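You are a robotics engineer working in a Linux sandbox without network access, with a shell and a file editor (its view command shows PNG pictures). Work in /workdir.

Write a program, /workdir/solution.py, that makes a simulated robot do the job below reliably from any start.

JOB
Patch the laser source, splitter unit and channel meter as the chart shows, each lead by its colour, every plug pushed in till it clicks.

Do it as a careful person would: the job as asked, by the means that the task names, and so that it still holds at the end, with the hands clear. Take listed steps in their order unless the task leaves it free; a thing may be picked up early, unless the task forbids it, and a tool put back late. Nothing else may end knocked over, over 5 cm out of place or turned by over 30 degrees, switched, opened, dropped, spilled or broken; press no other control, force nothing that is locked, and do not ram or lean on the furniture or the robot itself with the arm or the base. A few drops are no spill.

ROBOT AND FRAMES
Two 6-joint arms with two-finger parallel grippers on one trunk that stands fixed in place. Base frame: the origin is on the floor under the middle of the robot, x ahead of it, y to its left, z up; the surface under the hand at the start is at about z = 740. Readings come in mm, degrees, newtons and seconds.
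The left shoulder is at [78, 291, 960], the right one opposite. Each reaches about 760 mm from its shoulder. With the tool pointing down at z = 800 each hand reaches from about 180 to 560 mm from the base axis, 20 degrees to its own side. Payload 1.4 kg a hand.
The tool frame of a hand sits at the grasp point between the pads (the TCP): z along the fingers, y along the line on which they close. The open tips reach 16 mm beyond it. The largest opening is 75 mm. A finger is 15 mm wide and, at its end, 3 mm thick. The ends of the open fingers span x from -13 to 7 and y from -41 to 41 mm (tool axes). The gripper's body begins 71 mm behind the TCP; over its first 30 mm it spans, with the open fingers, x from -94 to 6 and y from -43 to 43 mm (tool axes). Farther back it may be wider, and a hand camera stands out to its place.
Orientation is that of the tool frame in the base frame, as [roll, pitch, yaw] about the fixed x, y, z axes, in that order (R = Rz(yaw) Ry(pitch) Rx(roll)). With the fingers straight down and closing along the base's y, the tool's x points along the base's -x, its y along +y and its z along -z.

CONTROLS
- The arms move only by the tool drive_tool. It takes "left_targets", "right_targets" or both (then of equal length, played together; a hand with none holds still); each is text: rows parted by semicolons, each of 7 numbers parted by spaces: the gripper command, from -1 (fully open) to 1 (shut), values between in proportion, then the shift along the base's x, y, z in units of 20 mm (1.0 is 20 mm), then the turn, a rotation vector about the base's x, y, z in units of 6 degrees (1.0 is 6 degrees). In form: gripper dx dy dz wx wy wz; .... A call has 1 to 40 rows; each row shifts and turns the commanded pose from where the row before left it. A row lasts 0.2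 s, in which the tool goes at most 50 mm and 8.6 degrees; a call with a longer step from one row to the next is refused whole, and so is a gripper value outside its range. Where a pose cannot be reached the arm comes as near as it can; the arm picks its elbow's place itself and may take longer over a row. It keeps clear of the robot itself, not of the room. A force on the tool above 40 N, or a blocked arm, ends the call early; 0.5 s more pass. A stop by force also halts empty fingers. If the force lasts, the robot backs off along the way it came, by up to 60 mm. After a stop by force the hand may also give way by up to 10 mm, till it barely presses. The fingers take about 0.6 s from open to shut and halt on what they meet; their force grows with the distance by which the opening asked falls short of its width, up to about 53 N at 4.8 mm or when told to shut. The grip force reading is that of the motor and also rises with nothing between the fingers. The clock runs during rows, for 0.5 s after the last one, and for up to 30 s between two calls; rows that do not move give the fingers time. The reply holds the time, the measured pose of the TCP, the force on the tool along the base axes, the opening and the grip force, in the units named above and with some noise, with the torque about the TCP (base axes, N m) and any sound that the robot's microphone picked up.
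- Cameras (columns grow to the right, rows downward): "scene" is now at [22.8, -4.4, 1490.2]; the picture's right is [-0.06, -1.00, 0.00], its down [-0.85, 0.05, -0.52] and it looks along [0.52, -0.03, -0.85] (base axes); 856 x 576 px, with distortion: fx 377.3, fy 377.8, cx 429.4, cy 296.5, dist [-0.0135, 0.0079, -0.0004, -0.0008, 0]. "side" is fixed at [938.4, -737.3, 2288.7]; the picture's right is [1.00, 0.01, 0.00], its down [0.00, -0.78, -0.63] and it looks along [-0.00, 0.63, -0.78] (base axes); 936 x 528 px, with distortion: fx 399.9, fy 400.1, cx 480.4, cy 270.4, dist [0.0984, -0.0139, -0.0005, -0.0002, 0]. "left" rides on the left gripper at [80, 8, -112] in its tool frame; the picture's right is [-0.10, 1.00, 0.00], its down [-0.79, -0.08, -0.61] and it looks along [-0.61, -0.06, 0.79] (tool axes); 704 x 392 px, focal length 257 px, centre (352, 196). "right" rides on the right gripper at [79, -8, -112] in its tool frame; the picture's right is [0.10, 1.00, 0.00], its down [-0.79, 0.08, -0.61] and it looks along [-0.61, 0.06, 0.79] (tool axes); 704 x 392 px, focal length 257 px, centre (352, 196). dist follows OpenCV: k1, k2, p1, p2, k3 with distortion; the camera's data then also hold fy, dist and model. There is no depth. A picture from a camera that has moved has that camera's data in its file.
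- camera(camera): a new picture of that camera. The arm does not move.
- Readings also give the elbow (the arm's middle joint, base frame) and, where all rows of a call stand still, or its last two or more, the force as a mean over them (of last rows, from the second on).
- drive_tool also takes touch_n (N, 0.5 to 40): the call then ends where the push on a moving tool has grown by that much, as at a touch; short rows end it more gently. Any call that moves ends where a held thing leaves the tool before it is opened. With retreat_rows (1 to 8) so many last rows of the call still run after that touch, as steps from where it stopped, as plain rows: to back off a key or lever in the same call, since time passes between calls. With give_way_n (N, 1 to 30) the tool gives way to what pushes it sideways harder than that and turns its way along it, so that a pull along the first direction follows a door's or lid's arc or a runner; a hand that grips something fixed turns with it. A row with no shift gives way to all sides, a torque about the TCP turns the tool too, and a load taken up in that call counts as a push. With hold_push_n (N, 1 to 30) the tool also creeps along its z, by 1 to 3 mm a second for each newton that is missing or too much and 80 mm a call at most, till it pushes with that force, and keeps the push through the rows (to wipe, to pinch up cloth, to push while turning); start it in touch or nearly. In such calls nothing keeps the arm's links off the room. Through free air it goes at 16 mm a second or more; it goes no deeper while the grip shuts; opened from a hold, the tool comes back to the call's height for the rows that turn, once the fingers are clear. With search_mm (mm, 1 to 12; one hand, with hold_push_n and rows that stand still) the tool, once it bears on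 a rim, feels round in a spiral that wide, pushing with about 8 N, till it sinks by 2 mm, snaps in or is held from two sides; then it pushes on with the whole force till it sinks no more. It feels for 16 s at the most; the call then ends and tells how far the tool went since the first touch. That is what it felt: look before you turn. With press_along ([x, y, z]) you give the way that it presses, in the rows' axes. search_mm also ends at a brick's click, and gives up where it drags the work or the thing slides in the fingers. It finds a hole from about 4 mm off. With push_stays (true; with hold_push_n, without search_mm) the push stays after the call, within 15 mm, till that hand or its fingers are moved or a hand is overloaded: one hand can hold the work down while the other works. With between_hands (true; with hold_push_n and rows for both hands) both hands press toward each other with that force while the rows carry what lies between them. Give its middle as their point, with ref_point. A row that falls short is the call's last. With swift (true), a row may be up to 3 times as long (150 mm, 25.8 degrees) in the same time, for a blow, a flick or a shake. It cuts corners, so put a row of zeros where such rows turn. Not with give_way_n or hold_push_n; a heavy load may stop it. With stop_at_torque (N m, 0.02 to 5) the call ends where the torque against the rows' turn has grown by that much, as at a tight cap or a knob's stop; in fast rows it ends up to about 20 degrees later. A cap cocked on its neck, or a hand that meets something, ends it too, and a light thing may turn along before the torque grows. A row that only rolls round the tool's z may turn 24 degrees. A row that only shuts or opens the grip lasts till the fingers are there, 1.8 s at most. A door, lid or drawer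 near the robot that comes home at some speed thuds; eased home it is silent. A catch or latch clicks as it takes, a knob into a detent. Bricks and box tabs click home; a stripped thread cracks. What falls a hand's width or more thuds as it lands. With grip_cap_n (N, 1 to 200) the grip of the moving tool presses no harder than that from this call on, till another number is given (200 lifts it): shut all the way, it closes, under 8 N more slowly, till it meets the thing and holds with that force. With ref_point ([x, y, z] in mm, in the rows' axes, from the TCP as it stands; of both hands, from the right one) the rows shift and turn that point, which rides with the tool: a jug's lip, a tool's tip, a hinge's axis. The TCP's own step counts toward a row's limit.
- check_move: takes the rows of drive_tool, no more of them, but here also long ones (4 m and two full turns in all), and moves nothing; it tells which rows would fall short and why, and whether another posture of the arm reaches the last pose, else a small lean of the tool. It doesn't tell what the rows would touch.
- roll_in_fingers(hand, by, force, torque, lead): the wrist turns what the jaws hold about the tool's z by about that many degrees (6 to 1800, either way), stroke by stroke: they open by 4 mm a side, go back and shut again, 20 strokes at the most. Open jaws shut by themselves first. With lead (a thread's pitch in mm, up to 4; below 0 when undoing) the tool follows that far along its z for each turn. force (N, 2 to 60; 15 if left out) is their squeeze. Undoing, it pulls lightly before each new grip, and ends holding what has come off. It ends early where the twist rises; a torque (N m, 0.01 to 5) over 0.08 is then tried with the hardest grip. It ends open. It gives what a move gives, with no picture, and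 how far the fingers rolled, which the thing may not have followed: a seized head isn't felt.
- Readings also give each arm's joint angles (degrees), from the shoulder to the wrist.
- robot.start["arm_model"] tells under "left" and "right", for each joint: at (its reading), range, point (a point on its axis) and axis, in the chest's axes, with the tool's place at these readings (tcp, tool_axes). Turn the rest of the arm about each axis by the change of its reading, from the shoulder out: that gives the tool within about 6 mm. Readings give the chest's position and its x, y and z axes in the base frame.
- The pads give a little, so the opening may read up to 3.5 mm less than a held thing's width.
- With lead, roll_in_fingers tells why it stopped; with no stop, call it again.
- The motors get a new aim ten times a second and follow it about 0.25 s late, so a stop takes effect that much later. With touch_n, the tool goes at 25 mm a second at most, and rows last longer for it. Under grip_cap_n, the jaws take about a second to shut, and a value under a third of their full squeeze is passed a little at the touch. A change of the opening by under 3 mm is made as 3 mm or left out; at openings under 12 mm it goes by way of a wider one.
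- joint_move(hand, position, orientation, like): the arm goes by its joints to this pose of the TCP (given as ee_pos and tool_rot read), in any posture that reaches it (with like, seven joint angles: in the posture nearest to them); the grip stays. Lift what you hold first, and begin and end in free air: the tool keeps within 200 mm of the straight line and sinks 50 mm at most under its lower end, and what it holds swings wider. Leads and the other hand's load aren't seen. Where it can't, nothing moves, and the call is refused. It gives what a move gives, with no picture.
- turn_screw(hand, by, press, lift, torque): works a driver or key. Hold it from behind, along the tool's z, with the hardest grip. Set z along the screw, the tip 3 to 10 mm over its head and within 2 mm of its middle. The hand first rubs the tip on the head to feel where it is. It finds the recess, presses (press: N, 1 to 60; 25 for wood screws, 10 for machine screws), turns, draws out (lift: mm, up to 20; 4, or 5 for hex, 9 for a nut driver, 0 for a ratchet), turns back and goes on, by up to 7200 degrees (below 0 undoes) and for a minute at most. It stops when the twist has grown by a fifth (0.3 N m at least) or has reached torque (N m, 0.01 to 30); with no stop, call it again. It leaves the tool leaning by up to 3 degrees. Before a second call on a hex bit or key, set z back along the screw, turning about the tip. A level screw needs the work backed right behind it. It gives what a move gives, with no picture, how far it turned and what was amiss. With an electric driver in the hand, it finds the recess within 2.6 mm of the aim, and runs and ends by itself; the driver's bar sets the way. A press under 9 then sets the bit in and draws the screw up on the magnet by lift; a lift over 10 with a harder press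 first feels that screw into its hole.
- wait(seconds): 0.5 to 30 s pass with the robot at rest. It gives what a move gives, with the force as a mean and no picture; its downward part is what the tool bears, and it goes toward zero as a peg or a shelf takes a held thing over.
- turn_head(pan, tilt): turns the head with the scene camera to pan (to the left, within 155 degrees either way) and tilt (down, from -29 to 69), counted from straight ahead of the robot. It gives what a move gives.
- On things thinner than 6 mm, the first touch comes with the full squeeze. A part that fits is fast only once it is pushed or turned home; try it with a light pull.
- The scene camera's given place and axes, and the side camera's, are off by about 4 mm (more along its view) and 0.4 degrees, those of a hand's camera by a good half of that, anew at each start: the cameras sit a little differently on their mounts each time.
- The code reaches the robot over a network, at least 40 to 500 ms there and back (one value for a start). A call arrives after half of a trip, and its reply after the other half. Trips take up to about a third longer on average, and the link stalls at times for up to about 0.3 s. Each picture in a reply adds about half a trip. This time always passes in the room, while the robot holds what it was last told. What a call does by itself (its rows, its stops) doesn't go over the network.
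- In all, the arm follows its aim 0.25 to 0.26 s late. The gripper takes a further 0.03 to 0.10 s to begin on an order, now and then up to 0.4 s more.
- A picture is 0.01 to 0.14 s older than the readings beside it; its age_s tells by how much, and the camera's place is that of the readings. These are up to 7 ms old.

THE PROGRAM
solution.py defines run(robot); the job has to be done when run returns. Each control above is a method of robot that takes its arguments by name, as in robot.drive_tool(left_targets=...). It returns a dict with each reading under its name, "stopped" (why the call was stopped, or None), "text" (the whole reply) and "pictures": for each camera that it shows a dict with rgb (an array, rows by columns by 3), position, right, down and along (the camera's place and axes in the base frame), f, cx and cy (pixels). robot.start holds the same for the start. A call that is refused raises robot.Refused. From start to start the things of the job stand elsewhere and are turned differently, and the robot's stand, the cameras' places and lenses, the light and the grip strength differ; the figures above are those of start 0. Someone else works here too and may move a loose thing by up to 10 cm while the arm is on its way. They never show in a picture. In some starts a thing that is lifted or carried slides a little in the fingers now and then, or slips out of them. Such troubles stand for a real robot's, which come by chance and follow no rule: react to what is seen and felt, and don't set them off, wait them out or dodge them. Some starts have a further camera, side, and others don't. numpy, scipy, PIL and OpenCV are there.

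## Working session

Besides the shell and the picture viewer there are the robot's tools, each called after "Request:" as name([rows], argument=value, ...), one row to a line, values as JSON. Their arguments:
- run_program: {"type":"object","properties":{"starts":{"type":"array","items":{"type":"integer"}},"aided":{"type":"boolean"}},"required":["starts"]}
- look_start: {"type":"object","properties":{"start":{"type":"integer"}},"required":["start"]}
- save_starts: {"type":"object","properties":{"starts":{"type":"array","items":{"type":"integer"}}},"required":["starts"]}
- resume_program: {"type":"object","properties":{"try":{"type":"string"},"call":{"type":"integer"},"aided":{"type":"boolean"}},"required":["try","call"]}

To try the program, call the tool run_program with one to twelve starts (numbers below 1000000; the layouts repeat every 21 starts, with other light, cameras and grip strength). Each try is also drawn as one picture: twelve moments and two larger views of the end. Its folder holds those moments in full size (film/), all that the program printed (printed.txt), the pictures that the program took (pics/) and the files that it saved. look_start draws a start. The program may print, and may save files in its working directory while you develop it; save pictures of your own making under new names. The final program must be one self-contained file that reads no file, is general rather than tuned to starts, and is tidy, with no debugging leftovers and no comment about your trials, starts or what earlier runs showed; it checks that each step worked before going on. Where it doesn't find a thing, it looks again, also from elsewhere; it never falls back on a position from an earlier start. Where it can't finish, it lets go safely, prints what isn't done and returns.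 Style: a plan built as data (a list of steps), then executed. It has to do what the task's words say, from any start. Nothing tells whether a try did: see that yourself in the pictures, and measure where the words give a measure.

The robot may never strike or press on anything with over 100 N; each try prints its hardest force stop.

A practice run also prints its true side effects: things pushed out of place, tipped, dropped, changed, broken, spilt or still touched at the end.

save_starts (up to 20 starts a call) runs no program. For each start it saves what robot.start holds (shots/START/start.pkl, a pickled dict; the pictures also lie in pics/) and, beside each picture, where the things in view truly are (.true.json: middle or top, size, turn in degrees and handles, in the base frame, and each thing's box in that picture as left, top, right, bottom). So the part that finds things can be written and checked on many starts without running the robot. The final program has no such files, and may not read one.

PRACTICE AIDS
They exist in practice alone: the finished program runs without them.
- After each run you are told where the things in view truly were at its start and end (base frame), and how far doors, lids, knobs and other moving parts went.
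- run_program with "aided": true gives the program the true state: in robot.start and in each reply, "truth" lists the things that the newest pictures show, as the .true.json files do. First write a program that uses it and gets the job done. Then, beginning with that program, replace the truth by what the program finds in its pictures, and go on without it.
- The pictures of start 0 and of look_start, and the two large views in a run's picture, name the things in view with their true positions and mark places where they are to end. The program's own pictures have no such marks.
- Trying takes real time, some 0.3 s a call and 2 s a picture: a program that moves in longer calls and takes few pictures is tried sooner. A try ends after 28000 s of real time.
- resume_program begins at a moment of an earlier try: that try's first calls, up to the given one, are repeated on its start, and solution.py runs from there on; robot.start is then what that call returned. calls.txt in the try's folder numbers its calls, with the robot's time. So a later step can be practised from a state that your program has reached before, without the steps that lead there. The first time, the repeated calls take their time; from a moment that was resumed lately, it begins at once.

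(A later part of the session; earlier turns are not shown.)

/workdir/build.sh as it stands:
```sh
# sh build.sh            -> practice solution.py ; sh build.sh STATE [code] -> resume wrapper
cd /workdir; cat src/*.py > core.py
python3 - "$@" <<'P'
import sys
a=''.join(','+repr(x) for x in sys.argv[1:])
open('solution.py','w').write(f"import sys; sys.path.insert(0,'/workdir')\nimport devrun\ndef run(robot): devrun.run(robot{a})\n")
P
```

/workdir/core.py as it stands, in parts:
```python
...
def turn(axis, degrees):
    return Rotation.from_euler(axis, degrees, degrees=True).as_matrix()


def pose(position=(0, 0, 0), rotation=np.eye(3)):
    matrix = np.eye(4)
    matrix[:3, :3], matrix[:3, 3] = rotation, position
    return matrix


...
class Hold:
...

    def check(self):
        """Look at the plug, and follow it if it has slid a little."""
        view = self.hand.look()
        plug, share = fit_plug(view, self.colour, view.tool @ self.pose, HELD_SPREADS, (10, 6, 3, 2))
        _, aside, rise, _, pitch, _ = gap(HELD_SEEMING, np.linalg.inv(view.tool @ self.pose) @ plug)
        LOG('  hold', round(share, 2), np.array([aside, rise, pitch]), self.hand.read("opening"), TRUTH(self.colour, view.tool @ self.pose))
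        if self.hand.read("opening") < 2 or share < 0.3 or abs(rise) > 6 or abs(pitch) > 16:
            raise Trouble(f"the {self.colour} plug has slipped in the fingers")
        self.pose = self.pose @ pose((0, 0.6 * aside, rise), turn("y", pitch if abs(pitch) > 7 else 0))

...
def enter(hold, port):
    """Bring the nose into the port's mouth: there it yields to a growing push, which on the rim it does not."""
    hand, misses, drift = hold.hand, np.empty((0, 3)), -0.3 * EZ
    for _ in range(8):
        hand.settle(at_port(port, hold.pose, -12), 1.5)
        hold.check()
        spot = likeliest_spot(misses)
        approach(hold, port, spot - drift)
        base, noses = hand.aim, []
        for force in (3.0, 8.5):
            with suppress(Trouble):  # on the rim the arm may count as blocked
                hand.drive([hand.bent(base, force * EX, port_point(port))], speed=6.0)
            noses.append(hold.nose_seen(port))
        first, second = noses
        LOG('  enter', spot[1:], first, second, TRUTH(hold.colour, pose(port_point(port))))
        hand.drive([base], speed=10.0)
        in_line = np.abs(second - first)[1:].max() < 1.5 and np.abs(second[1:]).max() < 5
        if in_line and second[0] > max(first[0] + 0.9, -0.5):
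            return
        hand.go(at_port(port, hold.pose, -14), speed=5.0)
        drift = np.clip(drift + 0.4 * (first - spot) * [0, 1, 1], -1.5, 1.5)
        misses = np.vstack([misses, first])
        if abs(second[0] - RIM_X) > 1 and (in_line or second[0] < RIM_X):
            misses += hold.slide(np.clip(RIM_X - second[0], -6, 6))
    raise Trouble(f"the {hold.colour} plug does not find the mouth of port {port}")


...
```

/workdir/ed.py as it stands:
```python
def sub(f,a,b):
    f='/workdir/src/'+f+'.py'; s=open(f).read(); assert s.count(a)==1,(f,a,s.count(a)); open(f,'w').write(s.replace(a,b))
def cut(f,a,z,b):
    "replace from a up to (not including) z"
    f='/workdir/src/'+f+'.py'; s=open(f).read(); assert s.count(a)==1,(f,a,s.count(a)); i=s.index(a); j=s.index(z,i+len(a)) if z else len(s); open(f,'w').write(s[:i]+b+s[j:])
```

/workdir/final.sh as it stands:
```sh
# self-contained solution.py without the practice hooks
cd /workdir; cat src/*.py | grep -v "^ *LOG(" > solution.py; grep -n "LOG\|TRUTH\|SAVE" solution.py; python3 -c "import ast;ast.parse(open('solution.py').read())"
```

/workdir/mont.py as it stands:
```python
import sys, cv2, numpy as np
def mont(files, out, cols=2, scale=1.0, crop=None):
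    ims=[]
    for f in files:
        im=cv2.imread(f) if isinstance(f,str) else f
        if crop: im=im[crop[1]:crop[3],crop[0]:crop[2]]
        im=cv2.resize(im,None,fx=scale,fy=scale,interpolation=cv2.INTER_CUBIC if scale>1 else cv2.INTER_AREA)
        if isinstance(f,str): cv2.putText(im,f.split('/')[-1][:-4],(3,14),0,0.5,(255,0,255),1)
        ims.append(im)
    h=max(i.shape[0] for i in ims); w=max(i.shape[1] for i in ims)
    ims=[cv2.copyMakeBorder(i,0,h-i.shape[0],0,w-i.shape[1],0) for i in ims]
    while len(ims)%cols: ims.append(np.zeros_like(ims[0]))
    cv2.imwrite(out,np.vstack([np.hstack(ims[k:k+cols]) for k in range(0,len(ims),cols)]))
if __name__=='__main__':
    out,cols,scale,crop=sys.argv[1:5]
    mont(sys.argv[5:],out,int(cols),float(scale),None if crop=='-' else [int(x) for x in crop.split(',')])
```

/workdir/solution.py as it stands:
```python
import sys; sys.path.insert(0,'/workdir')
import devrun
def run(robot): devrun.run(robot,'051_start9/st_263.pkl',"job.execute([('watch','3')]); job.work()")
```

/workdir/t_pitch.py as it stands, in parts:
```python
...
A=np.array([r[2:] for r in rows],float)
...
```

```bash
cd /workdir && cat src/d_bench.py src/e_grip.py
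```

```text
# ---------------------------------------------------------------- learning an arm's errors

# Places of the TCP (y toward the arm's own side, from the middle of its stretch), yaw and tilt.
CALIBRATION_POSES = [((-130, 70, 140), 0, 38), ((-90, 140, 110), 0, 35), ((-70, 60, 75), 0, 35),
                     ((-90, 0, 110), 0, 35), ((-150, 60, 110), -40, 25), ((-150, 10, 110), 40, 25),
                     ((-200, 50, 130), 0, 20)]


def find_panel(hand, guess):
    """Look along the bench until the row of ports shows, and take a first fix from it."""
    for x, y, z in ((-160, 60, 170), (-160, 180, 170), (-160, -60, 170), (-120, 120, 150), (-200, 0, 200)):
        hand.calibration = Calibration(hand.chain, hand.mount, guess)
        tool = pose((x, hand.side * y - 0.5 * guess[1], z), tool_axes(0, 38))
        if hand.solve(tool) is None:
            continue
        hand.go(tool)
        view = hand.look()
        sightings = find_port_row(view)
        if sightings:
            kept = fit_camera(view, sightings, *hand.calibration.expect(view.joints))
            if len(kept) >= 14:
                hand.calibration.learn(view, kept, rounds=4)
                return
    raise Trouble(f"the {hand.name} camera does not find the row of ports")


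def learn_fingertips(hand, views):
    """Tie the camera's seat to the open fingers, whose tips show in all its pictures."""
    lights = [view.rgb.max(2) for view in views]
    lights += [np.max(lights, axis=0)] * 3
    view = views[0].without_pixels()
    view.camera = hand.calibration.seat()
    sightings = []
    for point in (FINGERTIP, FINGERTIP * [1, -1, 1]):
        pixels = [pixel for pixel in (fingertip_pixel(view, light, point) for light in lights) if pixel is not None]
        if not pixels:
            raise Trouble(f"the {hand.name} camera does not show the fingertips")
        sightings += point_sightings(point, np.median(pixels, axis=0), 0.7)
    hand.calibration.finger_sightings = (view, np.array(sightings))
    hand.calibration.refit(2)


def calibrate(hand, guess):
    """Learn an arm's errors, its camera's colour cast and the look of the labels."""
    find_panel(hand, guess)
    middle = np.clip(hand.calibration.shoulder_place()[1] - hand.side * 270, -220, 100)
    views = []
    for (x, y, z), yaw, tilt in CALIBRATION_POSES:
        tool = pose((x, middle + hand.side * y, z), tool_axes(hand.side * yaw, tilt))
        if hand.solve(tool) is not None:
            hand.go(tool)
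            views.append(hand.look())
            hand.calibration.refit(1)
    views = [view for view in views if view.placed]
    if len(views) < 4:
        raise Trouble(f"the {hand.name} camera shows the ports from too few places")
    learn_fingertips(hand, views)
    for view in views:
        view.camera, covariance = hand.calibration.expect(view.joints)
        if hand.panel.locate(view, covariance) is not None:
            hand.panel.collect_labels(view)
    hand.panel.settle_labels()
    bench = np.vstack([view.rgb[10:60, 200:500].reshape(-1, 3) for view in views])
    hand.white = np.median(bench, axis=0)


# ---------------------------------------------------------------- the chart

def read_chart(view):
    """The colour of each port, from the ten lines that leave the chart's row of ports."""
    face, pixels = view.flatten(view.rgb, (340, -50, 140), -EY, -turn("y", 25) @ EZ, (640, 220), 1.0)
    face = cv2.blur(face, (1, 5))
    paper = cv2.medianBlur(np.clip(face, 1, 255).astype(np.uint8), 15).astype(np.float32) + 1
    stripes = tints(100 * face / paper, np.ones(3))
    strongest = np.max(list(stripes.values()), axis=0) * view.holds(pixels)
    peaks = (strongest > 6) & (strongest == cv2.dilate(strongest, np.ones((1, 15))))
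    names = np.array(list(stripes))[np.argmax(list(stripes.values()), axis=0)]
    readings = Counter()
    for row_names, row_peaks in zip(names, peaks):
        columns = np.nonzero(row_peaks)[0]
        for first in range(len(columns) - len(PORTS) + 1):
            lines = columns[first:first + len(PORTS)]
            gaps = np.diff(lines) / np.median(np.diff(lines))
            spaced = np.all(gaps[[0, 5]] > 1.4) and np.all(np.abs(np.delete(gaps, [0, 5]) - 1) < 0.25)
            if spaced and set(Counter(row_names[lines]).values()) == {2}:
                readings[tuple(map(str, row_names[lines]))] += 1
    for colours, votes in readings.most_common(1):
        if votes >= 4 and votes > 0.7 * sum(readings.values()):
            return dict(zip(PORTS, colours))
    return None


# ---------------------------------------------------------------- the bench

class Bench:
    """What lies on the bench, as last seen: the loose plugs, and a map of the leads' colours."""
    CORNER = np.array([-400.0, -700.0])
    SHAPE = (520, 1400)
    UNSEEN, BARE = -1, 0
    NUMBERS = {colour: number for number, colour in enumerate(HUES, 1)}

    def __init__(self, panel):
        self.panel = panel
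        self.sighted = {colour: [] for colour in HUES}
        self.map = np.full(self.SHAPE, self.UNSEEN, np.int8)
        cells = np.moveaxis(np.indices(self.SHAPE), 0, -1) + self.CORNER
        self.points = np.dstack([cells, np.full(self.SHAPE, 2.0)])

    def boxes(self):
        """What stands up from the bench: the units, their ports and the plugs in them."""
        return UNITS + [port_point(name) + [(-52, -6, -8), (0, 6, 5)] for name in self.panel.filled]

    def overhang_at(self, points):
        """How deep these points lie under the leads that come down from the ports."""
        aside = np.abs(points[..., 1:2] - [PORTS[name] for name in self.panel.filled]).min(-1, initial=100)
        return np.clip(np.minimum(26 - aside, points[..., 0] + 140), 0, 15)

    def update(self, view):
        """Take in the leads and the loose plugs that this view shows, and give those plugs."""
        pixels = view.project(self.points).astype(np.float32)
        marks = np.zeros(view.grey.shape, np.int16)
        for colour, number in self.NUMBERS.items():
            marks[coloured(view, colour)] = number
        marks[view.hidden] = self.UNSEEN
        seen = cv2.remap(marks, pixels[..., 0], pixels[..., 1], cv2.INTER_NEAREST, borderValue=self.UNSEEN)
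        near = np.linalg.norm(self.points - view.camera[:3, 3], axis=-1) < min(480, 2.2 * view.camera[2, 3])
        fresh = near & (seen != self.UNSEEN)
        self.map[fresh] = seen[fresh]
        found = {colour: lying_plugs(view, colour, self.boxes()) for colour in HUES}
        for colour, plugs in found.items():
            self.sighted[colour] = plugs + [old for old in self.sighted[colour] if not self.gone(colour, old)
                                            and all(apart(old, plug) > 30 for plug in plugs)]
        return found

    def gone(self, colour, plug):
        marks = self.marks_at(place(plug, corners(np.arange(-40, 1), np.arange(-14, 15), (0,))))
        return np.mean(marks == self.UNSEEN) < 0.2 and np.mean(marks == self.NUMBERS[colour]) < 0.05

    def count_loose(self, colour):
        return 2 - list(self.panel.filled.values()).count(colour)

    def loose(self, colour):
        return self.sighted[colour][:self.count_loose(colour)]

    def forget(self, colour, plug):
        self.sighted[colour] = [other for other in self.sighted[colour] if apart(other, plug) > 30]

    def cells(self, points):
        cells = np.clip(np.round(points[..., :2] - self.CORNER).astype(int), 0, np.array(self.SHAPE) - 1)
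        return cells[..., 0], cells[..., 1]

    def marks_at(self, points):
        return self.map[self.cells(points)]

    def foreign_at(self, colour, points):
        marks = self.marks_at(points)
        return (marks > self.BARE) & (marks != self.NUMBERS[colour])

    def covered(self, colour, plug):
        """Whether another lead runs along on top of this plug."""
        strip = place(plug, corners(np.arange(-34, -4), np.arange(-5, 6), (0,)))
        return self.foreign_at(colour, strip).reshape(30, -1).any(1).mean() > 0.6

    def lead_spots(self, colour, plug):
        """Straight stretches of the lead near this plug, each as the pose of a plug whose boot would lie there."""
        cells = self.points[self.map == self.NUMBERS[colour]]
        spans = np.linalg.norm(cells - place(plug, BOOT_END), axis=1)
        spots = []
        for cell in cells[(spans > 15) & (spans < 170)][::20]:
            near = cells[np.linalg.norm(cells - cell, axis=1) < 9]
            _, spreads, axes = np.linalg.svd(near - near.mean(0), full_matrices=False)
            if len(near) > 20 and spreads[1] < 0.3 * spreads[0]:
                spots.append(pose(near.mean(0), turn("z", heading(axes.T))) @ pose(-BOOT * EX))
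        return spots

    def clearance_at(self, colour, points):
        """How far these points lie from other leads, from this one's other plug and from what has not been seen."""
        free = (self.map == self.BARE) | (self.map == self.NUMBERS[colour])
        for plug in self.loose(colour):
            free[self.cells(place(plug, corners(np.arange(-70, 1), (-5, 5), (0,))))] = False
        return cv2.distanceTransform(free.astype(np.uint8), cv2.DIST_L2, 5)[self.cells(points)]


# ---------------------------------------------------------------- ways to take a plug

# The hand's tilt along the plug, its turn off the plug's heading (the pads turn the plug as they shut),
# its lean to the side, and the place along the plug.
Grip = namedtuple("Grip", "tilt skew lean along")
FRONT, BODY, BOOT = -9.0, -22.5, -41.0
PAD = np.array([-2.0, 0.0, 8.0])
PLUGGING_GRIPS = [Grip(tilt, skew, 0, BODY) for tilt, skew in product((35, 30, 40, 25), (0, -12, 12, -24, 24))]
MOVING_GRIPS = ([Grip(tilt, skew, 0, along) for tilt, skew, along
                 in product((20, 5), (0, -20, 20, 180, 160, -160), (BODY, -14, BOOT))]
                + [Grip(35, skew, 0, along) for skew, along in product((180, 160, -160), (BODY, -14, FRONT))]
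                + [Grip(3, skew, lean, along) for skew, lean, along
                   in product((0, 180), (-10, 10, -17, 17), (BODY, -14, BOOT))]
                + [Grip(3, skew, lean, BOOT) for skew, lean in product((0, 180), (-24, 24, -31, 31))])
# A plug on its narrow side is taken by its front, which leaves room for the other hand behind.
GIVING_GRIPS = [Grip(3, skew, 0, FRONT) for skew in (0, -12, 12)]
LEAD_GRIPS = [Grip(tilt, skew, 0, BOOT) for tilt, skew in product((20, 5), (0, 180))]
TRAVEL_Z = 130.0
HOVER_Z = 105.0
CARRY_Z = 100.0
LEAD_LENGTH = 400.0
LEAD_SPAN = 385.0  # seen from above, with one end in a port
TOW_Z = 150.0
TOW_SPAN = 360.0


def grip_gape(grip):
    return round((15 if grip.along == BOOT else 20) - abs(grip.lean) / 8 + 18 * abs(np.sin(np.radians(grip.skew))))


def grip_frame(plug, grip):
    """The frame on the plug's axis, midway between the pads."""
    middle = place(plug, [grip.along, 0, 0]) * [1, 1, 0] + LYING_Z * EZ
    return pose(middle, turn("z", heading(plug) + grip.skew) @ turn("x", grip.lean))


def fingertip_height(tool, gape):
    return place(tool, np.vstack(finger_parts(gape)[:2]))[:, 2].min()


def grip_pose(plug, grip):
    """The tool's pose with the open fingers on the bench on both sides of the plug."""
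    frame, axes = grip_frame(plug, grip), tool_axes(0, grip.tilt)
    tool = frame @ pose(-axes @ PAD * EX, axes)
    tool[:3, 3] -= frame[:3, 2] * fingertip_height(tool, grip_gape(grip)) / frame[2, 2]
    return tool


def hover_pose(hand, plug, grip):
    """A pose over the plug, turned as for this grip, from which the camera looks down on it and under the ports."""
    x, y, _ = place(plug, PLUG_MIDDLE)
    frame = pose((min(x, -35) if UNITS[0][0][1] < y < UNITS[0][1][1] else x, y, 0), turn("z", heading(plug) + grip.skew))
    for height, tilt in product((HOVER_Z, HOVER_Z - 10), (8, 20, grip.tilt)):
        tool = frame @ pose((-1.5 * (tilt - 8), 0, height), tool_axes(0, tilt))
        if hand.solve(tool) is not None:
            return tool
    return None


def raised(tool, height):
    """A pose on the way down to this one: the way runs along the pads, and straight down at its end."""
    return pose(min(height, 5) * EZ + max(height - 5, 0) * up_the_pads(tool)) @ tool


def held_pose(plug, tool, grip):
    """Where the plug will lie in the tool frame once the pads have turned it."""
    lying = np.linalg.inv(tool) @ plug
    ahead = tool[:3, :3].T @ turn("z", heading(plug)) @ EX * [1, 0, 1]
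    ahead, side = ahead / np.linalg.norm(ahead), np.sign(lying[1, 1]) * EY
    middle = place(lying, [grip.along, 0, 0]) * [1, 0, 1]
    return pose(middle, np.transpose([ahead, side, np.cross(ahead, side)])) @ pose(-grip.along * EX)


def plain_hold(tilt):
    """The plug in the tool frame after a square grip at this tilt."""
    plug, grip = pose(LYING_Z * EZ), Grip(tilt, 0, 0, BODY)
    return held_pose(plug, grip_pose(plug, grip), grip)


def port_hold(tilt, along=BODY):
    """The plug in the tool frame after a grip off the bench, with the pads' middle on its axis."""
    axes = tool_axes(0, tilt)
    return np.linalg.inv(pose(along * EX - axes @ PAD, axes))


def at_port(port, held, x, height=0.0):
    """The tool's pose with the held plug in line with a port and its nose at x."""
    return pose(port_point(port) + [x, 0, height]) @ np.linalg.inv(held)


def reaches_port(hand, port, held):
    """Whether the hand can bring the held plug to the port, with some bend left in the elbow to push."""
    return all(hand.solve(at_port(port, held, *spot)) is not None for spot in ((16, 0), (-14, 0), (-14, 45)))


def reaches_down(hand, tool):
    return all(hand.solve(raised(tool, height)) is not None for height in (-8, 55))


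def has_room(bench, tool, gape, margin):
    """Whether the hand gets down to this pose clear of the units and the plugs in them."""
    for height in (0, 5, 17, 30, 43, 55):
        points = place(raised(tool, height), hand_points(gape))
        near = (points[:, 0] > -52 - margin) & (points[:, 2] < TOP_Z + margin)
        if inside(points[near], bench.boxes(), margin).any():
            return False
    return True


def wall_bound(bench, plug, margin):
    """Whether the plug lies so near the units that no upright hand has room to take it."""
    grips = [Grip(tilt, skew, 0, BODY) for tilt, skew in ((30, 0), (5, 0), (35, -24), (35, 24))]
    return not any(has_room(bench, grip_pose(plug, grip), grip_gape(grip), margin) for grip in grips)


def dragged(plug, end, span=LEAD_SPAN):
    """Where a loose plug comes to lie when its lead's other end is carried to this point."""
    boot = place(plug, BOOT_END)
    way = (boot - end) * [1, 1, 0]
    excess = np.linalg.norm(way) - span
    if excess <= 0:
        return plug
    swing = wrapped(np.degrees(np.arctan2(way[1], way[0])) - heading(plug)) * (1 - np.exp(-excess / 50))
    return pose(boot - way * excess / np.linalg.norm(way), turn("z", heading(plug) + swing)) @ pose(-BOOT_END)


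def trailing(plug, port):
    """Where a loose plug comes to lie when its lead's other end is put into this port."""
    return dragged(plug, port_point(port) + BOOT_END - 20 * EX)


def likeness(grip, failed):
    """What it costs a grip to be like one that has failed."""
    return 4.5 * max(1 - abs(grip.along - failed.along) / 15, 0) + 2 * (grip.skew == failed.skew) + (grip == failed)


def leads_under(bench, colour, plug, grip):
    """How much of other leads lies where the fingers come down."""
    # A lead that hangs above the plug shows, and so is mapped, farther ahead than it is.
    width = grip_gape(grip) / 2 + 4
    under = corners(np.arange(-11, 26), np.arange(-width, width + 0.1), (0,))
    return bench.foreign_at(colour, place(grip_frame(plug, grip), under)) @ np.where(under[:, 0] < 12, 0.1, 0.03)


def run_in(bench, colour, plug, grip):
    """What other leads cost a grip, and from how far ahead the fingers slide in to push crossing ones back."""
    ways = [(leads_under(bench, colour, plug, grip), 0)]
    if ways[0][0] > 1.5 and not grip.lean:
        for distance in (8 - grip.along, 24 - grip.along):
            ahead = plug @ pose(distance * EX)
            if has_room(bench, grip_pose(ahead, grip), grip_gape(grip), 6):
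                ways.append((0.3 * ways[0][0] + leads_under(bench, colour, ahead, grip) + distance / 40, distance))
    return min(ways)


def grip_cost(bench, colour, plug, grip, margin):
    """How awkward a grip is, mostly for other leads under the fingers; endless if the hand has no room."""
    if not has_room(bench, grip_pose(plug, grip), grip_gape(grip), margin):
        return np.inf
    skew = abs(np.sin(np.radians(grip.skew)))
    unusual = abs(grip.lean) / 10 + abs(grip.tilt - 34) / 15 + (grip.along != BODY) + (grip.along == BOOT)
    return run_in(bench, colour, plug, grip)[0] + 5 * skew + unusual


def brush_poses(plug, skew, side, height):
    """Poses that take the shut fingertips down beside a plug, over it at this height, and on along the bench."""
    axes = turn("z", heading(plug) + skew) @ tool_axes(0, 0)
    path = ((-22, 50), (-22, 12), (-14, height), (-3, height), (10, height), (17, 2), (42, 2), (45, 60))
    return [pose(place(plug, [-17, side * y, 0]) * [1, 1, 0] + (16 + z) * EZ, axes) for y, z in path]
```

```bash
cd /workdir && cat >> t_pitch.py <<'E'
B=A[(A[:,0]==0)]
for t in sorted(set(B[:,6])):
    C=B[B[:,6]==t]; print('true',t,len(C),'first',np.percentile(C[:,4],[0,5,50,95,100]),'last',np.percentile(C[:,5],[0,5,50,95,100]))
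E
python3 t_pitch.py 044 045 048 051 052 054 | tail -9; grep -n "hold" runs/051_start18/dev.txt | tail -12; grep -n "hold\|taken" runs/048_start6/dev.txt | tail -30
```

```text
true -4.0 4 first [6.38 6.4  6.58 6.72 6.73] last [3.51 3.52 3.62 4.34 4.46]
true -3.0 3 first [1.65 1.94 4.51 4.71 4.73] last [0.63 0.88 3.09 3.2  3.21]
true -2.0 3 first [ 2.69  3.08  6.54 10.84 11.32] last [-0.08 -0.07  0.05  2.34  2.59]
true -1.0 4 first [-5.94 -4.76  2.84  3.89  3.92] last [-0.7  -0.46  1.53  2.64  2.72]
true 0.0 218 first [-2.65 -0.03  1.97  3.66  5.44] last [-8.01 -3.07 -0.15  1.12  1.92]
true 1.0 43 first [-1.3  -0.73  1.8   3.46  3.9 ] last [-3.16 -3.07 -0.22  0.66  3.03]
true 2.0 4 first [-1.71 -1.25  1.7   6.37  7.14] last [-3.13 -2.82 -1.08 -0.59 -0.51]
true 3.0 1 first [8.38 8.38 8.38 8.38 8.38] last [-1.96 -1.96 -1.96 -1.96 -1.96]
true 7.0 1 first [4.58 4.58 4.58 4.58 4.58] last [-5.65 -5.65 -5.65 -5.65 -5.65]
147:[ 646 p157   737]   hold 0.93 [ 0.34 -0.34  3.09] 10.1 T(417 -118 771 y-75 t90 z766-776)
148:[ 653 p158   746]   hold 0.81 [0.04 0.51 0.34] 10.1 T(418 -184 783 y0 t90 z778-788)
158:[ 687 p167   789]   hold 0.78 [-0.19 -0.59  2.46] 10.1 T(397 196 769 y75 t90 z764-774)
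159:[ 694 p168   798]   hold 0.83 [-0.08  0.51  0.39] 10.1 T(418 75 781 y0 t90 z776-786)
174:[ 732 p176   857]   hold 0.88 [ 0.24 -0.59  2.2 ] 10.1 T(280 164 765 y86 t89 z759-770)
175:[ 739 p177   866]   hold 0.94 [0.17 0.37 0.79] 10.1 T(416 1 783 y0 t90 z778-788)
188:[ 773 p185   920]   hold 0.86 [ 0.49 -0.69  3.31] 10.1 T(290 -280 769 y-88 t90 z763-774)
189:[ 780 p186   929]   hold 0.85 [0.05 0.54 0.41] 10.1 T(416 -108 783 y0 t90 z778-788)
203:[ 815 p194   982]   hold 0.53 [0.48 2.12 4.58] 10.1 T(375 -37 766 y-75 t97 z758-775)
204:[ 828 p195   996]   hold 0.7 [-0.01  1.29 -5.89] 10.1 T(414 -146 781 y-180 t96 z772-789)
207:[ 847 p200  1013]   hold 0.68 [ 0.03 -0.1  -5.65] 10.1 T(418 -146 778 y-180 t97 z770-787)
546:[2730 p793  4344] TROUBLE OUT a taut lead holds the yellow plug back
26:[ 109 p 34   149]   hold 0.92 [-0.02 -0.11  1.34] 10.3 T(284 250 762 y91 t89 z756-767)
27:[ 114 p 35   157]   hold 0.79 [-0.06  0.31 -0.27] 10.3 T(414 114 783 y0 t91 z778-788)
37:[ 149 p 45   197]   hold 0.89 [ 0.21 -0.72  2.71] 10.3 T(381 -135 767 y-52 t90 z762-772)
38:[ 155 p 46   204]   hold 0.86 [0.1  0.43 0.64] 10.3 T(416 -70 782 y0 t90 z777-787)
49:[ 188 p 54   249]   hold 0.76 [-0.02  0.9   3.05] 10.3 T(359 154 765 y70 t89 z760-771)
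50:[ 194 p 55   257]   hold 0.85 [0.01 0.62 0.54] 10.3 T(418 37 782 y0 t90 z776-787)
60:[ 225 p 63   296]   hold 0.9 [-0.08 -0.38  1.76] 10.3 T(246 212 764 y88 t89 z758-769)
61:[ 231 p 64   307]   hold 0.78 [ 0.04  0.45 -0.32] 10.3 T(415 -1 782 y0 t90 z777-787)
74:[ 264 p 72   360]   hold 0.92 [ 0.26 -0.4   1.74] 10.3 T(414 -279 769 y-87 t90 z764-774)
75:[ 269 p 73   368]   hold 0.86 [-0.04  0.58 -1.02] 10.3 T(415 -185 783 y0 t91 z778-789)
85:[ 301 p 81   413]   hold 0.92 [ 0.08 -0.37  1.92] 10.3 T(286 -204 763 y-65 t89 z757-768)
86:[ 307 p 82   421]   hold 0.77 [ 0.07  0.52 -1.  ] 10.3 T(415 -147 781 y0 t90 z776-786)
99:[ 347 p 93   475]   hold 0.75 [-0.09 -0.46  3.12] 10.3 T(298 167 769 y67 t90 z764-774)
100:[ 353 p 94   484]   hold 0.74 [-0.08  0.92 -0.03] 10.3 T(416 235 783 y0 t90 z778-788)
116:[ 401 p106   564]   hold 0.66 [ 0.08 -1.56  4.1 ] 10.3 T(266 -139 764 y-94 t89 z758-769)
117:[ 407 p107   573]   hold 0.67 [0.01 0.65 1.35] 10.3 T(421 151 780 y0 t90 z775-785)
120:[ 426 p113   591]   hold 0.81 [-0.02  0.27 -0.4 ] 10.3 T(418 152 782 y0 t90 z777-787)
131:[ 461 p123   637]   hold 0.88 [-0.15 -0.34  1.92] 10.3 T(355 293 771 y98 t91 z766-776)
132:[ 466 p124   646]   hold 0.9 [ 0.16  0.42 -0.26] 10.3 T(417 75 781 y0 t90 z776-786)
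135:[ 484 p130   662]   hold 0.85 [ 0.   -0.02  0.23] 10.3 T(419 76 781 y0 t90 z776-786)
158:[ 554 p146   765]   taken [-2.85  1.15 -1.11 -0.06 -0.51 -0.09]
160:[ 560 p147   774]   hold 0.66 [-0.66 -1.52 -3.71] 10.3 T(358 -59 846 y-2 t91 z838-854)
161:[ 564 p148   780]   hold 0.69 [ 0.08  0.69 -7.7 ] 10.3 T(413 -110 782 y-1 t91 z777-788)
164:[ 583 p153   797]   hold 0.68 [-0.02 -0.08  2.41] 10.3 T(418 -108 786 y0 t83 z778-794)
```

```bash
cd /workdir && python3 - <<'E'
from ed import *
sub('f_work','''    def check(self):
        """Look at the plug, and follow it if it has slid a little."""''','''    def check(self, at_port=False):
        """Look at the plug, and follow it if it has slid a little. Its pitch shows well only before a port."""''')
sub('f_work','''        self.pose = self.pose @ pose((0, 0.6 * aside, rise), turn("y", pitch if abs(pitch) > 7 else 0))''',
'''        pitched = before_port and not -10 < pitch < 2.5
        self.pose = self.pose @ pose((0, 0.6 * aside, rise), turn("y", pitch if pitched else 0))''')
sub('f_work','def check(self, at_port=False)','def check(self, before_port=False)')
sub('f_work','''        hold.check()
        spot = likeliest''','''        hold.check(before_port=True)
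        spot = likeliest''')
E
sh build.sh; grep -n "watch\|plan\|pressed" runs/054_start9/dev.txt | cut -c1-200; ls runs/054_start9/pics | head -50 | tr '\n' ' '; cat off.py
```

```text
1:[ 266 p  1   319]   watch orange [(array([-60., 125.]), [4])]
2:[ 266 p  1   319] plan 
3:[ 266 p  1   319] plan 
4:[ 266 p  1   319] plan 
5:[ 266 p  1   319] plan C(-129,-289) 4(-172,79) 2(-60,125) 1(-118,215) IN(-220,-230) OUT(-171,278) B(-112,-426)
26:[ 336 p 13   412]   pressed C True [11.27  0.95 -0.08] T(438 -147 782 y0 t89 z777-788)
44:[ 423 p 32   507]   pressed 4 True [9.19 0.7  0.46] T(438 -1 782 y0 t90 z777-787)
45:[ 428 p 33   513]   watch orange [(array([-62., 126.]), [1])]
46:[ 428 p 33   513]   watch blue [(array([  9., -18.]), [232])]
47:[ 428 p 33   513] plan 
48:[ 428 p 33   513] plan 1(9,-18)
62:[ 469 p 39   567] plan 
63:[ 469 p 39   567] plan 1(-70,-13) 2(-62,126) IN(-221,-231) OUT(-167,278) B(-112,-426)
78:[ 528 p 56   628]   pressed 1 True [ 8.22 -0.82  0.46] T(438 113 781 y-180 t92 z775-787)
79:[ 533 p 57   634]   watch orange [(array([-62., 125.]), [1])]
106:[ 629 p 74   757]   pressed 2 False [ 4.94  1.45 -1.85] T(432 75 785 y-180 t83 z777-794)
113:[ 648 p 78   793]   pressed 2 False [ 5.26  1.34 -0.55] T(433 75 784 y-180 t85 z777-792)
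123:[ 670 p 82   834]   pressed 2 True [10.65 -0.89 -0.7 ] T(438 75 783 y-180 t87 z777-790)
136:[ 717 p 92   893]   pressed IN True [ 8.92 -0.58  0.46] T(438 151 782 y0 t90 z777-787)
152:[ 782 p109   968]   pressed OUT True [ 9.09 -0.51  0.52] T(438 235 782 y0 t90 z777-787)
165:[ 826 p119  1020]   pressed B True [9.25 0.66 0.36] T(438 -109 782 y0 t90 z777-787)
302_right.json 302_right.png 305_right.json 305_right.png 308_right.json 308_right.png 314_right.json 314_right.png 337_right.json 337_right.png 341_right.json 341_right.png 347_right.json 347_right.png 350_right.json 350_right.png 357_right.json 357_right.png 361_right.json 361_right.png 363_right.json 363_right.png 368_right.json 368_right.png 370_right.json 370_right.png 383_right.json 383_right.png 386_right.json 386_right.png 389_right.json 389_right.png 395_right.json 395_right.png 402_right.json 402_right.png 423_right.json 423_right.png 426_right.json 426_right.png 428_right.json 428_right.png 430_right.json 430_right.png 432_right.json 432_right.png 437_right.json 437_right.png 439_right.json 439_right.png import pickle,json,glob,os,sys
from core import *
import core
core.LOG=core.TRUTH=lambda *a:None
from mont import mont
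np.set_printoptions(precision=2,suppress=True,linewidth=200)
def pic(fn):
    p=json.load(open(fn[:-4]+'.json')); p['rgb']=cv2.imread(fn)[:,:,::-1].copy(); return p
def folder(run): return glob.glob(f'/workdir/runs/{run}*')[0] if not os.path.isdir(run) else run
def files(run): return [f for f in sorted(glob.glob(folder(run)+'/pics/*.png'),key=lambda f:int(os.path.basename(f).split('_')[0])) if not os.path.basename(f).startswith('000')]
def records(run): return pickle.load(open(folder(run)+'/views.pkl','rb'))
def view(run,n,R=None):
    r=(R or records(run))[n-1]; v=View(pic(files(run)[n-1]),r['camera'],r['joints']); v.tool=r['tool']; v.placed=r['placed']; v.rec=r
    if r['white'] is not None: v.tints=tints(v.rgb,r['white'])
    parts=[place(v.tool,p) for p in finger_parts(r['opening'])]
    v.hidden=cv2.dilate(draw_parts(v,parts,v.grey.shape),np.ones((9,9)))>0
    return v
def truth_plugs(n,O):
    seen={}
    for f in glob.glob(f'shots/{n}/pics/*.true.json'):
        for t in json.load(open(f))['things']:
            if t['name'].endswith('test plug'): seen[tuple(t['centre'])]=(t['name'].split()[0],pose(np.array(t['centre'])-O+turn('z',t['yaw']+90)@[26.55,0,0],turn('z',t['yaw']+90)))
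    return list(seen.values())
def show(run,ns,cols=2,scale=1.0,crop=None,out='v/a.png'):
    F=files(run); ims=[]
    for n in ns:
        im=cv2.imread(F[n-1])
        if crop: im=im[crop[1]:crop[3],crop[0]:crop[2]]
        im=cv2.resize(im[::-1,::-1],None,fx=scale,fy=scale,interpolation=cv2.INTER_CUBIC if scale>1 else cv2.INTER_AREA)
        cv2.putText(im,f'p{n}',(3,16),0,0.6,(255,0,255),2); ims.append(im)
    mont(ims,out,cols)
if __name__=='__main__':
    a=sys.argv
    show(a[1],[int(x) for x in a[2].split(',')],int(a[3]) if len(a)>3 else 2,float(a[4]) if len(a)>4 else 1,[int(x) for x in a[5].split(',')] if len(a)>5 else None)
```

```bash
cd /workdir && sh final.sh && python3 -c "import solution" && wc -l solution.py
```

```text
2265 solution.py
```

Request:
run_program(starts=[100,101,102,103,104,105])

```text
start 100: the program ran to its end; ended at 861 s after 638 calls; force stops 0; side effects: none; picture: runs/055_start100/film.png
truly, at the start (base frame, mm): red test lead middle [300.0, 112.0, 742.0]; red test plug middle [297.0, 340.0, 745.0], turned 1.0 degrees; red test plug middle [303.0, -117.0, 745.0], turned -179.0 degrees; yellow test lead middle [370.0, 141.0, 742.0]; yellow test plug middle [374.0, 369.0, 745.0], turned -1.0 degrees; yellow test plug middle [366.0, -88.0, 745.0], turned 179.0 degrees; blue test lead middle [451.0, 181.0, 742.0]; blue test plug middle [415.0, 407.0, 745.0], turned 7.0 degrees; blue test plug middle [488.0, -44.0, 745.0], turned -173.0 degrees; green test lead middle [412.0, 47.0, 742.0]; green test plug middle [428.0, 274.0, 746.0], turned -13.0 degrees; green test plug middle [404.0, -181.0, 745.0], turned 177.0 degrees; orange test lead middle [478.0, -27.0, 742.0]; orange test plug middle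 [471.0, 202.0, 745.0], turned 2.0 degrees; orange test plug middle [486.0, -255.0, 745.0], turned -178.0 degrees; splice deck middle [360.0, -640.0, 746.0], turned -93.0 degrees
truly, at the end (base frame, mm): red test lead middle [386.0, 42.0, 761.0]; red test plug middle [488.0, 49.0, 782.0], turned -90.0 degrees; red test plug middle [488.0, -59.0, 782.0], turned -90.0 degrees; yellow test lead middle [398.0, 191.0, 757.0]; yellow test plug middle [488.0, 285.0, 782.0], turned -90.0 degrees; yellow test plug middle [488.0, 201.0, 782.0], turned -90.0 degrees; blue test lead middle [413.0, 60.0, 758.0]; blue test plug middle [488.0, 163.0, 782.0], turned -90.0 degrees; blue test plug middle [488.0, -97.0, 782.0], turned -90.0 degrees; green test lead middle [416.0, 19.0, 756.0]; green test plug middle [488.0, 87.0, 782.0], turned -90.0 degrees; green test plug middle [488.0, -135.0, 782.0], turned -90.0 degrees; orange test lead middle [416.0, 6.0, 757.0]; orange test plug middle [488.0, 125.0, 782.0], turned -90.0 degrees; orange test plug middle [488.0, -21.0, 782.0], turned -90.0 degrees; splice deck middle [360.0, -640.0, 746.0], turned -93.0 degrees
All ten plugs are home.

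start 101: the program ran to its end; ended at 905 s after 754 calls; force stops 0; side effects: none; picture: runs/055_start101/film.png
truly, at the start (base frame, mm): red test lead middle [309.0, 54.0, 742.0]; red test plug middle [283.0, 281.0, 745.0], turned 7.0 degrees; red test plug middle [335.0, -173.0, 745.0], turned -173.0 degrees; yellow test lead middle [339.0, 255.0, 742.0]; yellow test plug middle [324.0, 483.0, 745.0], turned 4.0 degrees; yellow test plug middle [353.0, 27.0, 745.0], turned -176.0 degrees; blue test lead middle [428.0, 29.0, 742.0]; blue test plug middle [390.0, 254.0, 745.0], turned 9.0 degrees; blue test plug middle [467.0, -196.0, 745.0], turned -170.0 degrees; green test lead middle [447.0, 261.0, 743.0]; green test plug middle [487.0, 486.0, 745.0], turned -10.0 degrees; green test plug middle [406.0, 36.0, 745.0], turned 172.0 degrees; orange test lead middle [503.0, 190.0, 742.0]; orange test plug middle [525.0, 417.0, 745.0], turned -5.0 degrees; orange test plug middle [482.0, -38.0, 745.0], turned 175.0 degrees
truly, at the end (base frame, mm): red test lead middle [376.0, 57.0, 761.0]; red test plug middle [488.0, 99.0, 782.0], turned -90.0 degrees; red test plug middle [488.0, -9.0, 782.0], turned -90.0 degrees; yellow test lead middle [385.0, 260.0, 758.0]; yellow test plug middle [488.0, 335.0, 782.0], turned -90.0 degrees; yellow test plug middle [488.0, 251.0, 782.0], turned -90.0 degrees; blue test lead middle [404.0, 61.0, 756.0]; blue test plug middle [488.0, 213.0, 782.0], turned -90.0 degrees; blue test plug middle [488.0, -47.0, 782.0], turned -90.0 degrees; green test lead middle [418.0, 69.0, 758.0]; green test plug middle [488.0, 137.0, 782.0], turned -90.0 degrees; green test plug middle [488.0, -85.0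, 782.0], turned -90.0 degrees; orange test lead middle [423.0, 157.0, 760.0]; orange test plug middle [488.0, 175.0, 782.0], turned -90.0 degrees; orange test plug middle [488.0, 29.0, 782.0], turned -90.0 degrees; splice deck middle [360.0, -590.0, 746.0], turned -93.0 degrees
port A: a taut lead holds the orange plug back
port 2: the fingers do not come down beside the orange plug
All ten plugs are home.

start 102: the program ran to its end; ended at 1071 s after 827 calls; force stops 0; side effects: none; picture: runs/055_start102/film.png
truly, at the start (base frame, mm): red test lead middle [288.0, -61.0, 742.0]; red test plug middle [282.0, 167.0, 745.0], turned 1.0 degrees; red test plug middle [293.0, -290.0, 745.0], turned -179.0 degrees; yellow test lead middle [328.0, 99.0, 742.0]; yellow test plug middle [344.0, 327.0, 745.0], turned -5.0 degrees; yellow test plug middle [313.0, -129.0, 745.0], turned 176.0 degrees; blue test lead middle [332.0, 22.0, 743.0]; blue test plug middle [331.0, 249.0, 745.0], turned -2.0 degrees; blue test plug middle [331.0, -207.0, 745.0], turned 180.0 degrees; green test lead middle [433.0, 85.0, 742.0]; green test plug middle [436.0, 314.0, 745.0], turned -1.0 degrees; green test plug middle [431.0, -143.0, 745.0], turned 180.0 degrees; orange test lead middle [431.0, -1.0, 742.0]; orange test plug middle [404.0, 226.0, 745.0], turned 7.0 degrees; orange test plug middle [458.0, -228.0, 745.0], turned -173.0 degrees
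truly, at the end (base frame, mm): red test lead middle [323.0, -59.0, 759.0]; red test plug middle [438.0, -1.0, 782.0], turned -90.0 degrees; red test plug middle [438.0, -109.0, 782.0], turned -90.0 degrees; yellow test lead middle [400.0, 186.0, 764.0]; yellow test plug middle [438.0, 235.0, 781.0], turned 90.0 degrees; yellow test plug middle [438.0, 150.0, 782.0], turned -89.0 degrees; blue test lead middle [377.0, 7.0, 755.0]; blue test plug middle [438.0, 113.0, 782.0], turned -90.0 degrees; blue test plug middle [438.0, -147.0, 782.0], turned -91.0 degrees; green test lead middle [390.0, -13.0, 770.0]; green test plug middle [438.0, 38.0, 782.0], turned -92.0 degrees; green test plug middle [438.0, -185.0, 782.0], turned -91.0 degrees; orange test lead middle [382.0, -33.0, 761.0]; orange test plug middle [438.0, 75.0, 782.0], turned -90.0 degrees; orange test plug middle [438.0, -71.0, 782.0], turned 90.0 degrees; splice deck middle [310.0, -690.0, 746.0], turned -93.0 degrees
port A: the orange plug lies on its narrow side
port OUT: the yellow plug lies on its narrow side
port OUT: the yellow plug lies on its broad side
port OUT: the left arm stopped: left hand out of reach, approached as far as the arm can
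All ten plugs are home.

start 103: the program ran to its end; ended at 975 s after 760 calls; force stops 0; side effects: none; picture: runs/055_start103/film.png
truly, at the start (base frame, mm): red test lead middle [301.0, 78.0, 742.0]; red test plug middle [323.0, 305.0, 745.0], turned -5.0 degrees; red test plug middle [280.0, -150.0, 745.0], turned 175.0 degrees; yellow test lead middle [323.0, 176.0, 742.0]; yellow test plug middle [303.0, 403.0, 745.0], turned 5.0 degrees; yellow test plug middle [341.0, -52.0, 745.0], turned -175.0 degrees; blue test lead middle [364.0, 68.0, 742.0]; blue test plug middle [383.0, 296.0, 745.0], turned -5.0 degrees; blue test plug middle [344.0, -159.0, 745.0], turned 175.0 degrees; green test lead middle [451.0, 227.0, 742.0]; green test plug middle [426.0, 454.0, 745.0], turned 6.0 degrees; green test plug middle [476.0, 0.0, 745.0], turned -174.0 degrees; orange test lead middle [490.0, 23.0, 742.0]; orange test plug middle [464.0, 250.0, 745.0], turned 7.0 degrees; orange test plug middle [516.0, -204.0, 745.0], turned -173.0 degrees
truly, at the end (base frame, mm): red test lead middle [385.0, 58.0, 758.0]; red test plug middle [488.0, 99.0, 782.0], turned -90.0 degrees; red test plug middle [488.0, -9.0, 782.0], turned -90.0 degrees; yellow test lead middle [383.0, 251.0, 760.0]; yellow test plug middle [488.0, 335.0, 782.0], turned -90.0 degrees; yellow test plug middle [488.0, 251.0, 782.0], turned -90.0 degrees; blue test lead middle [386.0, 76.0, 757.0]; blue test plug middle [488.0, 213.0, 782.0], turned -90.0 degrees; blue test plug middle [488.0, -47.0, 782.0], turned -90.0 degrees; green test lead middle [408.0, 69.0, 758.0]; green test plug middle [488.0, 137.0, 782.0], turned -90.0 degrees; green test plug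 middle [488.0, -85.0, 782.0], turned -90.0 degrees; orange test lead middle [419.0, 44.0, 761.0]; orange test plug middle [488.0, 175.0, 782.0], turned -90.0 degrees; orange test plug middle [488.0, 29.0, 782.0], turned -90.0 degrees; splice deck middle [360.0, -590.0, 746.0], turned -93.0 degrees
port D: the grip on the green plug is 10.4 mm wide
port B: the red plug lies on its narrow side
All ten plugs are home.

start 104: the program ran to its end; ended at 956 s after 726 calls; force stops 0; side effects: none; picture: runs/055_start104/film.png
truly, at the start (base frame, mm): red test lead middle [311.0, -71.0, 742.0]; red test plug middle [300.0, 157.0, 745.0], turned 3.0 degrees; red test plug middle [322.0, -299.0, 745.0], turned -177.0 degrees; yellow test lead middle [329.0, 60.0, 742.0]; yellow test plug middle [317.0, 288.0, 745.0], turned 3.0 degrees; yellow test plug middle [341.0, -168.0, 745.0], turned -177.0 degrees; blue test lead middle [372.0, -4.0, 742.0]; blue test plug middle [365.0, 225.0, 745.0], turned 2.0 degrees; blue test plug middle [379.0, -232.0, 745.0], turned -178.0 degrees; green test lead middle [406.0, 28.0, 742.0]; green test plug middle [402.0, 256.0, 745.0], turned 1.0 degrees; green test plug middle [410.0, -201.0, 745.0], turned -179.0 degrees; orange test lead middle [520.0, -49.0, 742.0]; orange test plug middle [512.0, 180.0, 745.0], turned 3.0 degrees; orange test plug middle [531.0, -277.0, 745.0], turned -175.0 degrees
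truly, at the end (base frame, mm): red test lead middle [369.0, -52.0, 758.0]; red test plug middle [488.0, -1.0, 782.0], turned -90.0 degrees; red test plug middle [488.0, -109.0, 782.0], turned -90.0 degrees; yellow test lead middle [386.0, 147.0, 760.0]; yellow test plug middle [488.0, 235.0, 782.0], turned -90.0 degrees; yellow test plug middle [488.0, 151.0, 782.0], turned -90.0 degrees; blue test lead middle [385.0, -20.0, 757.0]; blue test plug middle [488.0, 113.0, 782.0], turned -90.0 degrees; blue test plug middle [488.0, -147.0, 782.0], turned -90.0 degrees; green test lead middle [400.0, -38.0, 758.0]; green test plug middle [488.0, 37.0, 782.0], turned -90.0 degrees; green test plug middle [488.0, -185.0, 782.0], turned -90.0 degrees; orange test lead middle [417.0, -50.0, 764.0]; orange test plug middle [488.0, 75.0, 782.0], turned -90.0 degrees; orange test plug middle [488.0, -71.0, 782.0], turned 90.0 degrees; splice deck middle [360.0, -690.0, 746.0], turned -93.0 degrees
port 2: a taut lead holds the orange plug back
port 2: the orange plug lies on its narrow side
All ten plugs are home.

start 105: the program ran to its end; ended at 1038 s after 720 calls; force stops 0; side effects: none; picture: runs/055_start105/film.png
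truly, at the start (base frame, mm): red test lead middle [316.0, -101.0, 742.0]; red test plug middle [286.0, 126.0, 745.0], turned 7.0 degrees; red test plug middle [345.0, -327.0, 745.0], turned -173.0 degrees; yellow test lead middle [359.0, 3.0, 742.0]; yellow test plug middle [360.0, 231.0, 745.0], turned -1.0 degrees; yellow test plug middle [350.0, -225.0, 745.0], turned 179.0 degrees; blue test lead middle [351.0, 94.0, 743.0]; blue test plug middle [324.0, 320.0, 745.0], turned 7.0 degrees; blue test plug middle [381.0, -130.0, 745.0], turned -180.0 degrees; green test lead middle [462.0, 110.0, 742.0]; green test plug middle [499.0, 335.0, 745.0], turned -9.0 degrees; green test plug middle [425.0, -115.0, 745.0], turned 176.0 degrees; orange test lead middle [435.0, 103.0, 743.0]; orange test plug middle [386.0, 327.0, 745.0], turned 12.0 degrees; orange test plug middle [482.0, -121.0, 745.0], turned -170.0 degrees
truly, at the end (base frame, mm): red test lead middle [376.0, -87.0, 759.0]; red test plug middle [488.0, -1.0, 782.0], turned -90.0 degrees; red test plug middle [488.0, -109.0, 782.0], turned -90.0 degrees; yellow test lead middle [407.0, 126.0, 762.0]; yellow test plug middle [488.0, 235.0, 782.0], turned -90.0 degrees; yellow test plug middle [488.0, 151.0, 782.0], turned -90.0 degrees; blue test lead middle [390.0, -2.0, 758.0]; blue test plug middle [488.0, 113.0, 782.0], turned -90.0 degrees; blue test plug middle [488.0, -147.0, 782.0], turned -90.0 degrees; green test lead middle [403.0, -51.0, 756.0]; green test plug middle [488.0, 37.0, 782.0], turned -90.0 degrees; green test plug middle [488.0, -185.0, 782.0], turned -91.0 degrees; orange test lead middle [399.0, 55.0, 760.0]; orange test plug middle [488.0, 75.0, 782.0], turned -90.0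 degrees; orange test plug middle [488.0, -71.0, 782.0], turned -90.0 degrees; splice deck middle [360.0, -690.0, 746.0], turned -93.0 degrees
port D: the green plug lies on its narrow side
port D: the green plug lies on its broad side
All ten plugs are home.
```

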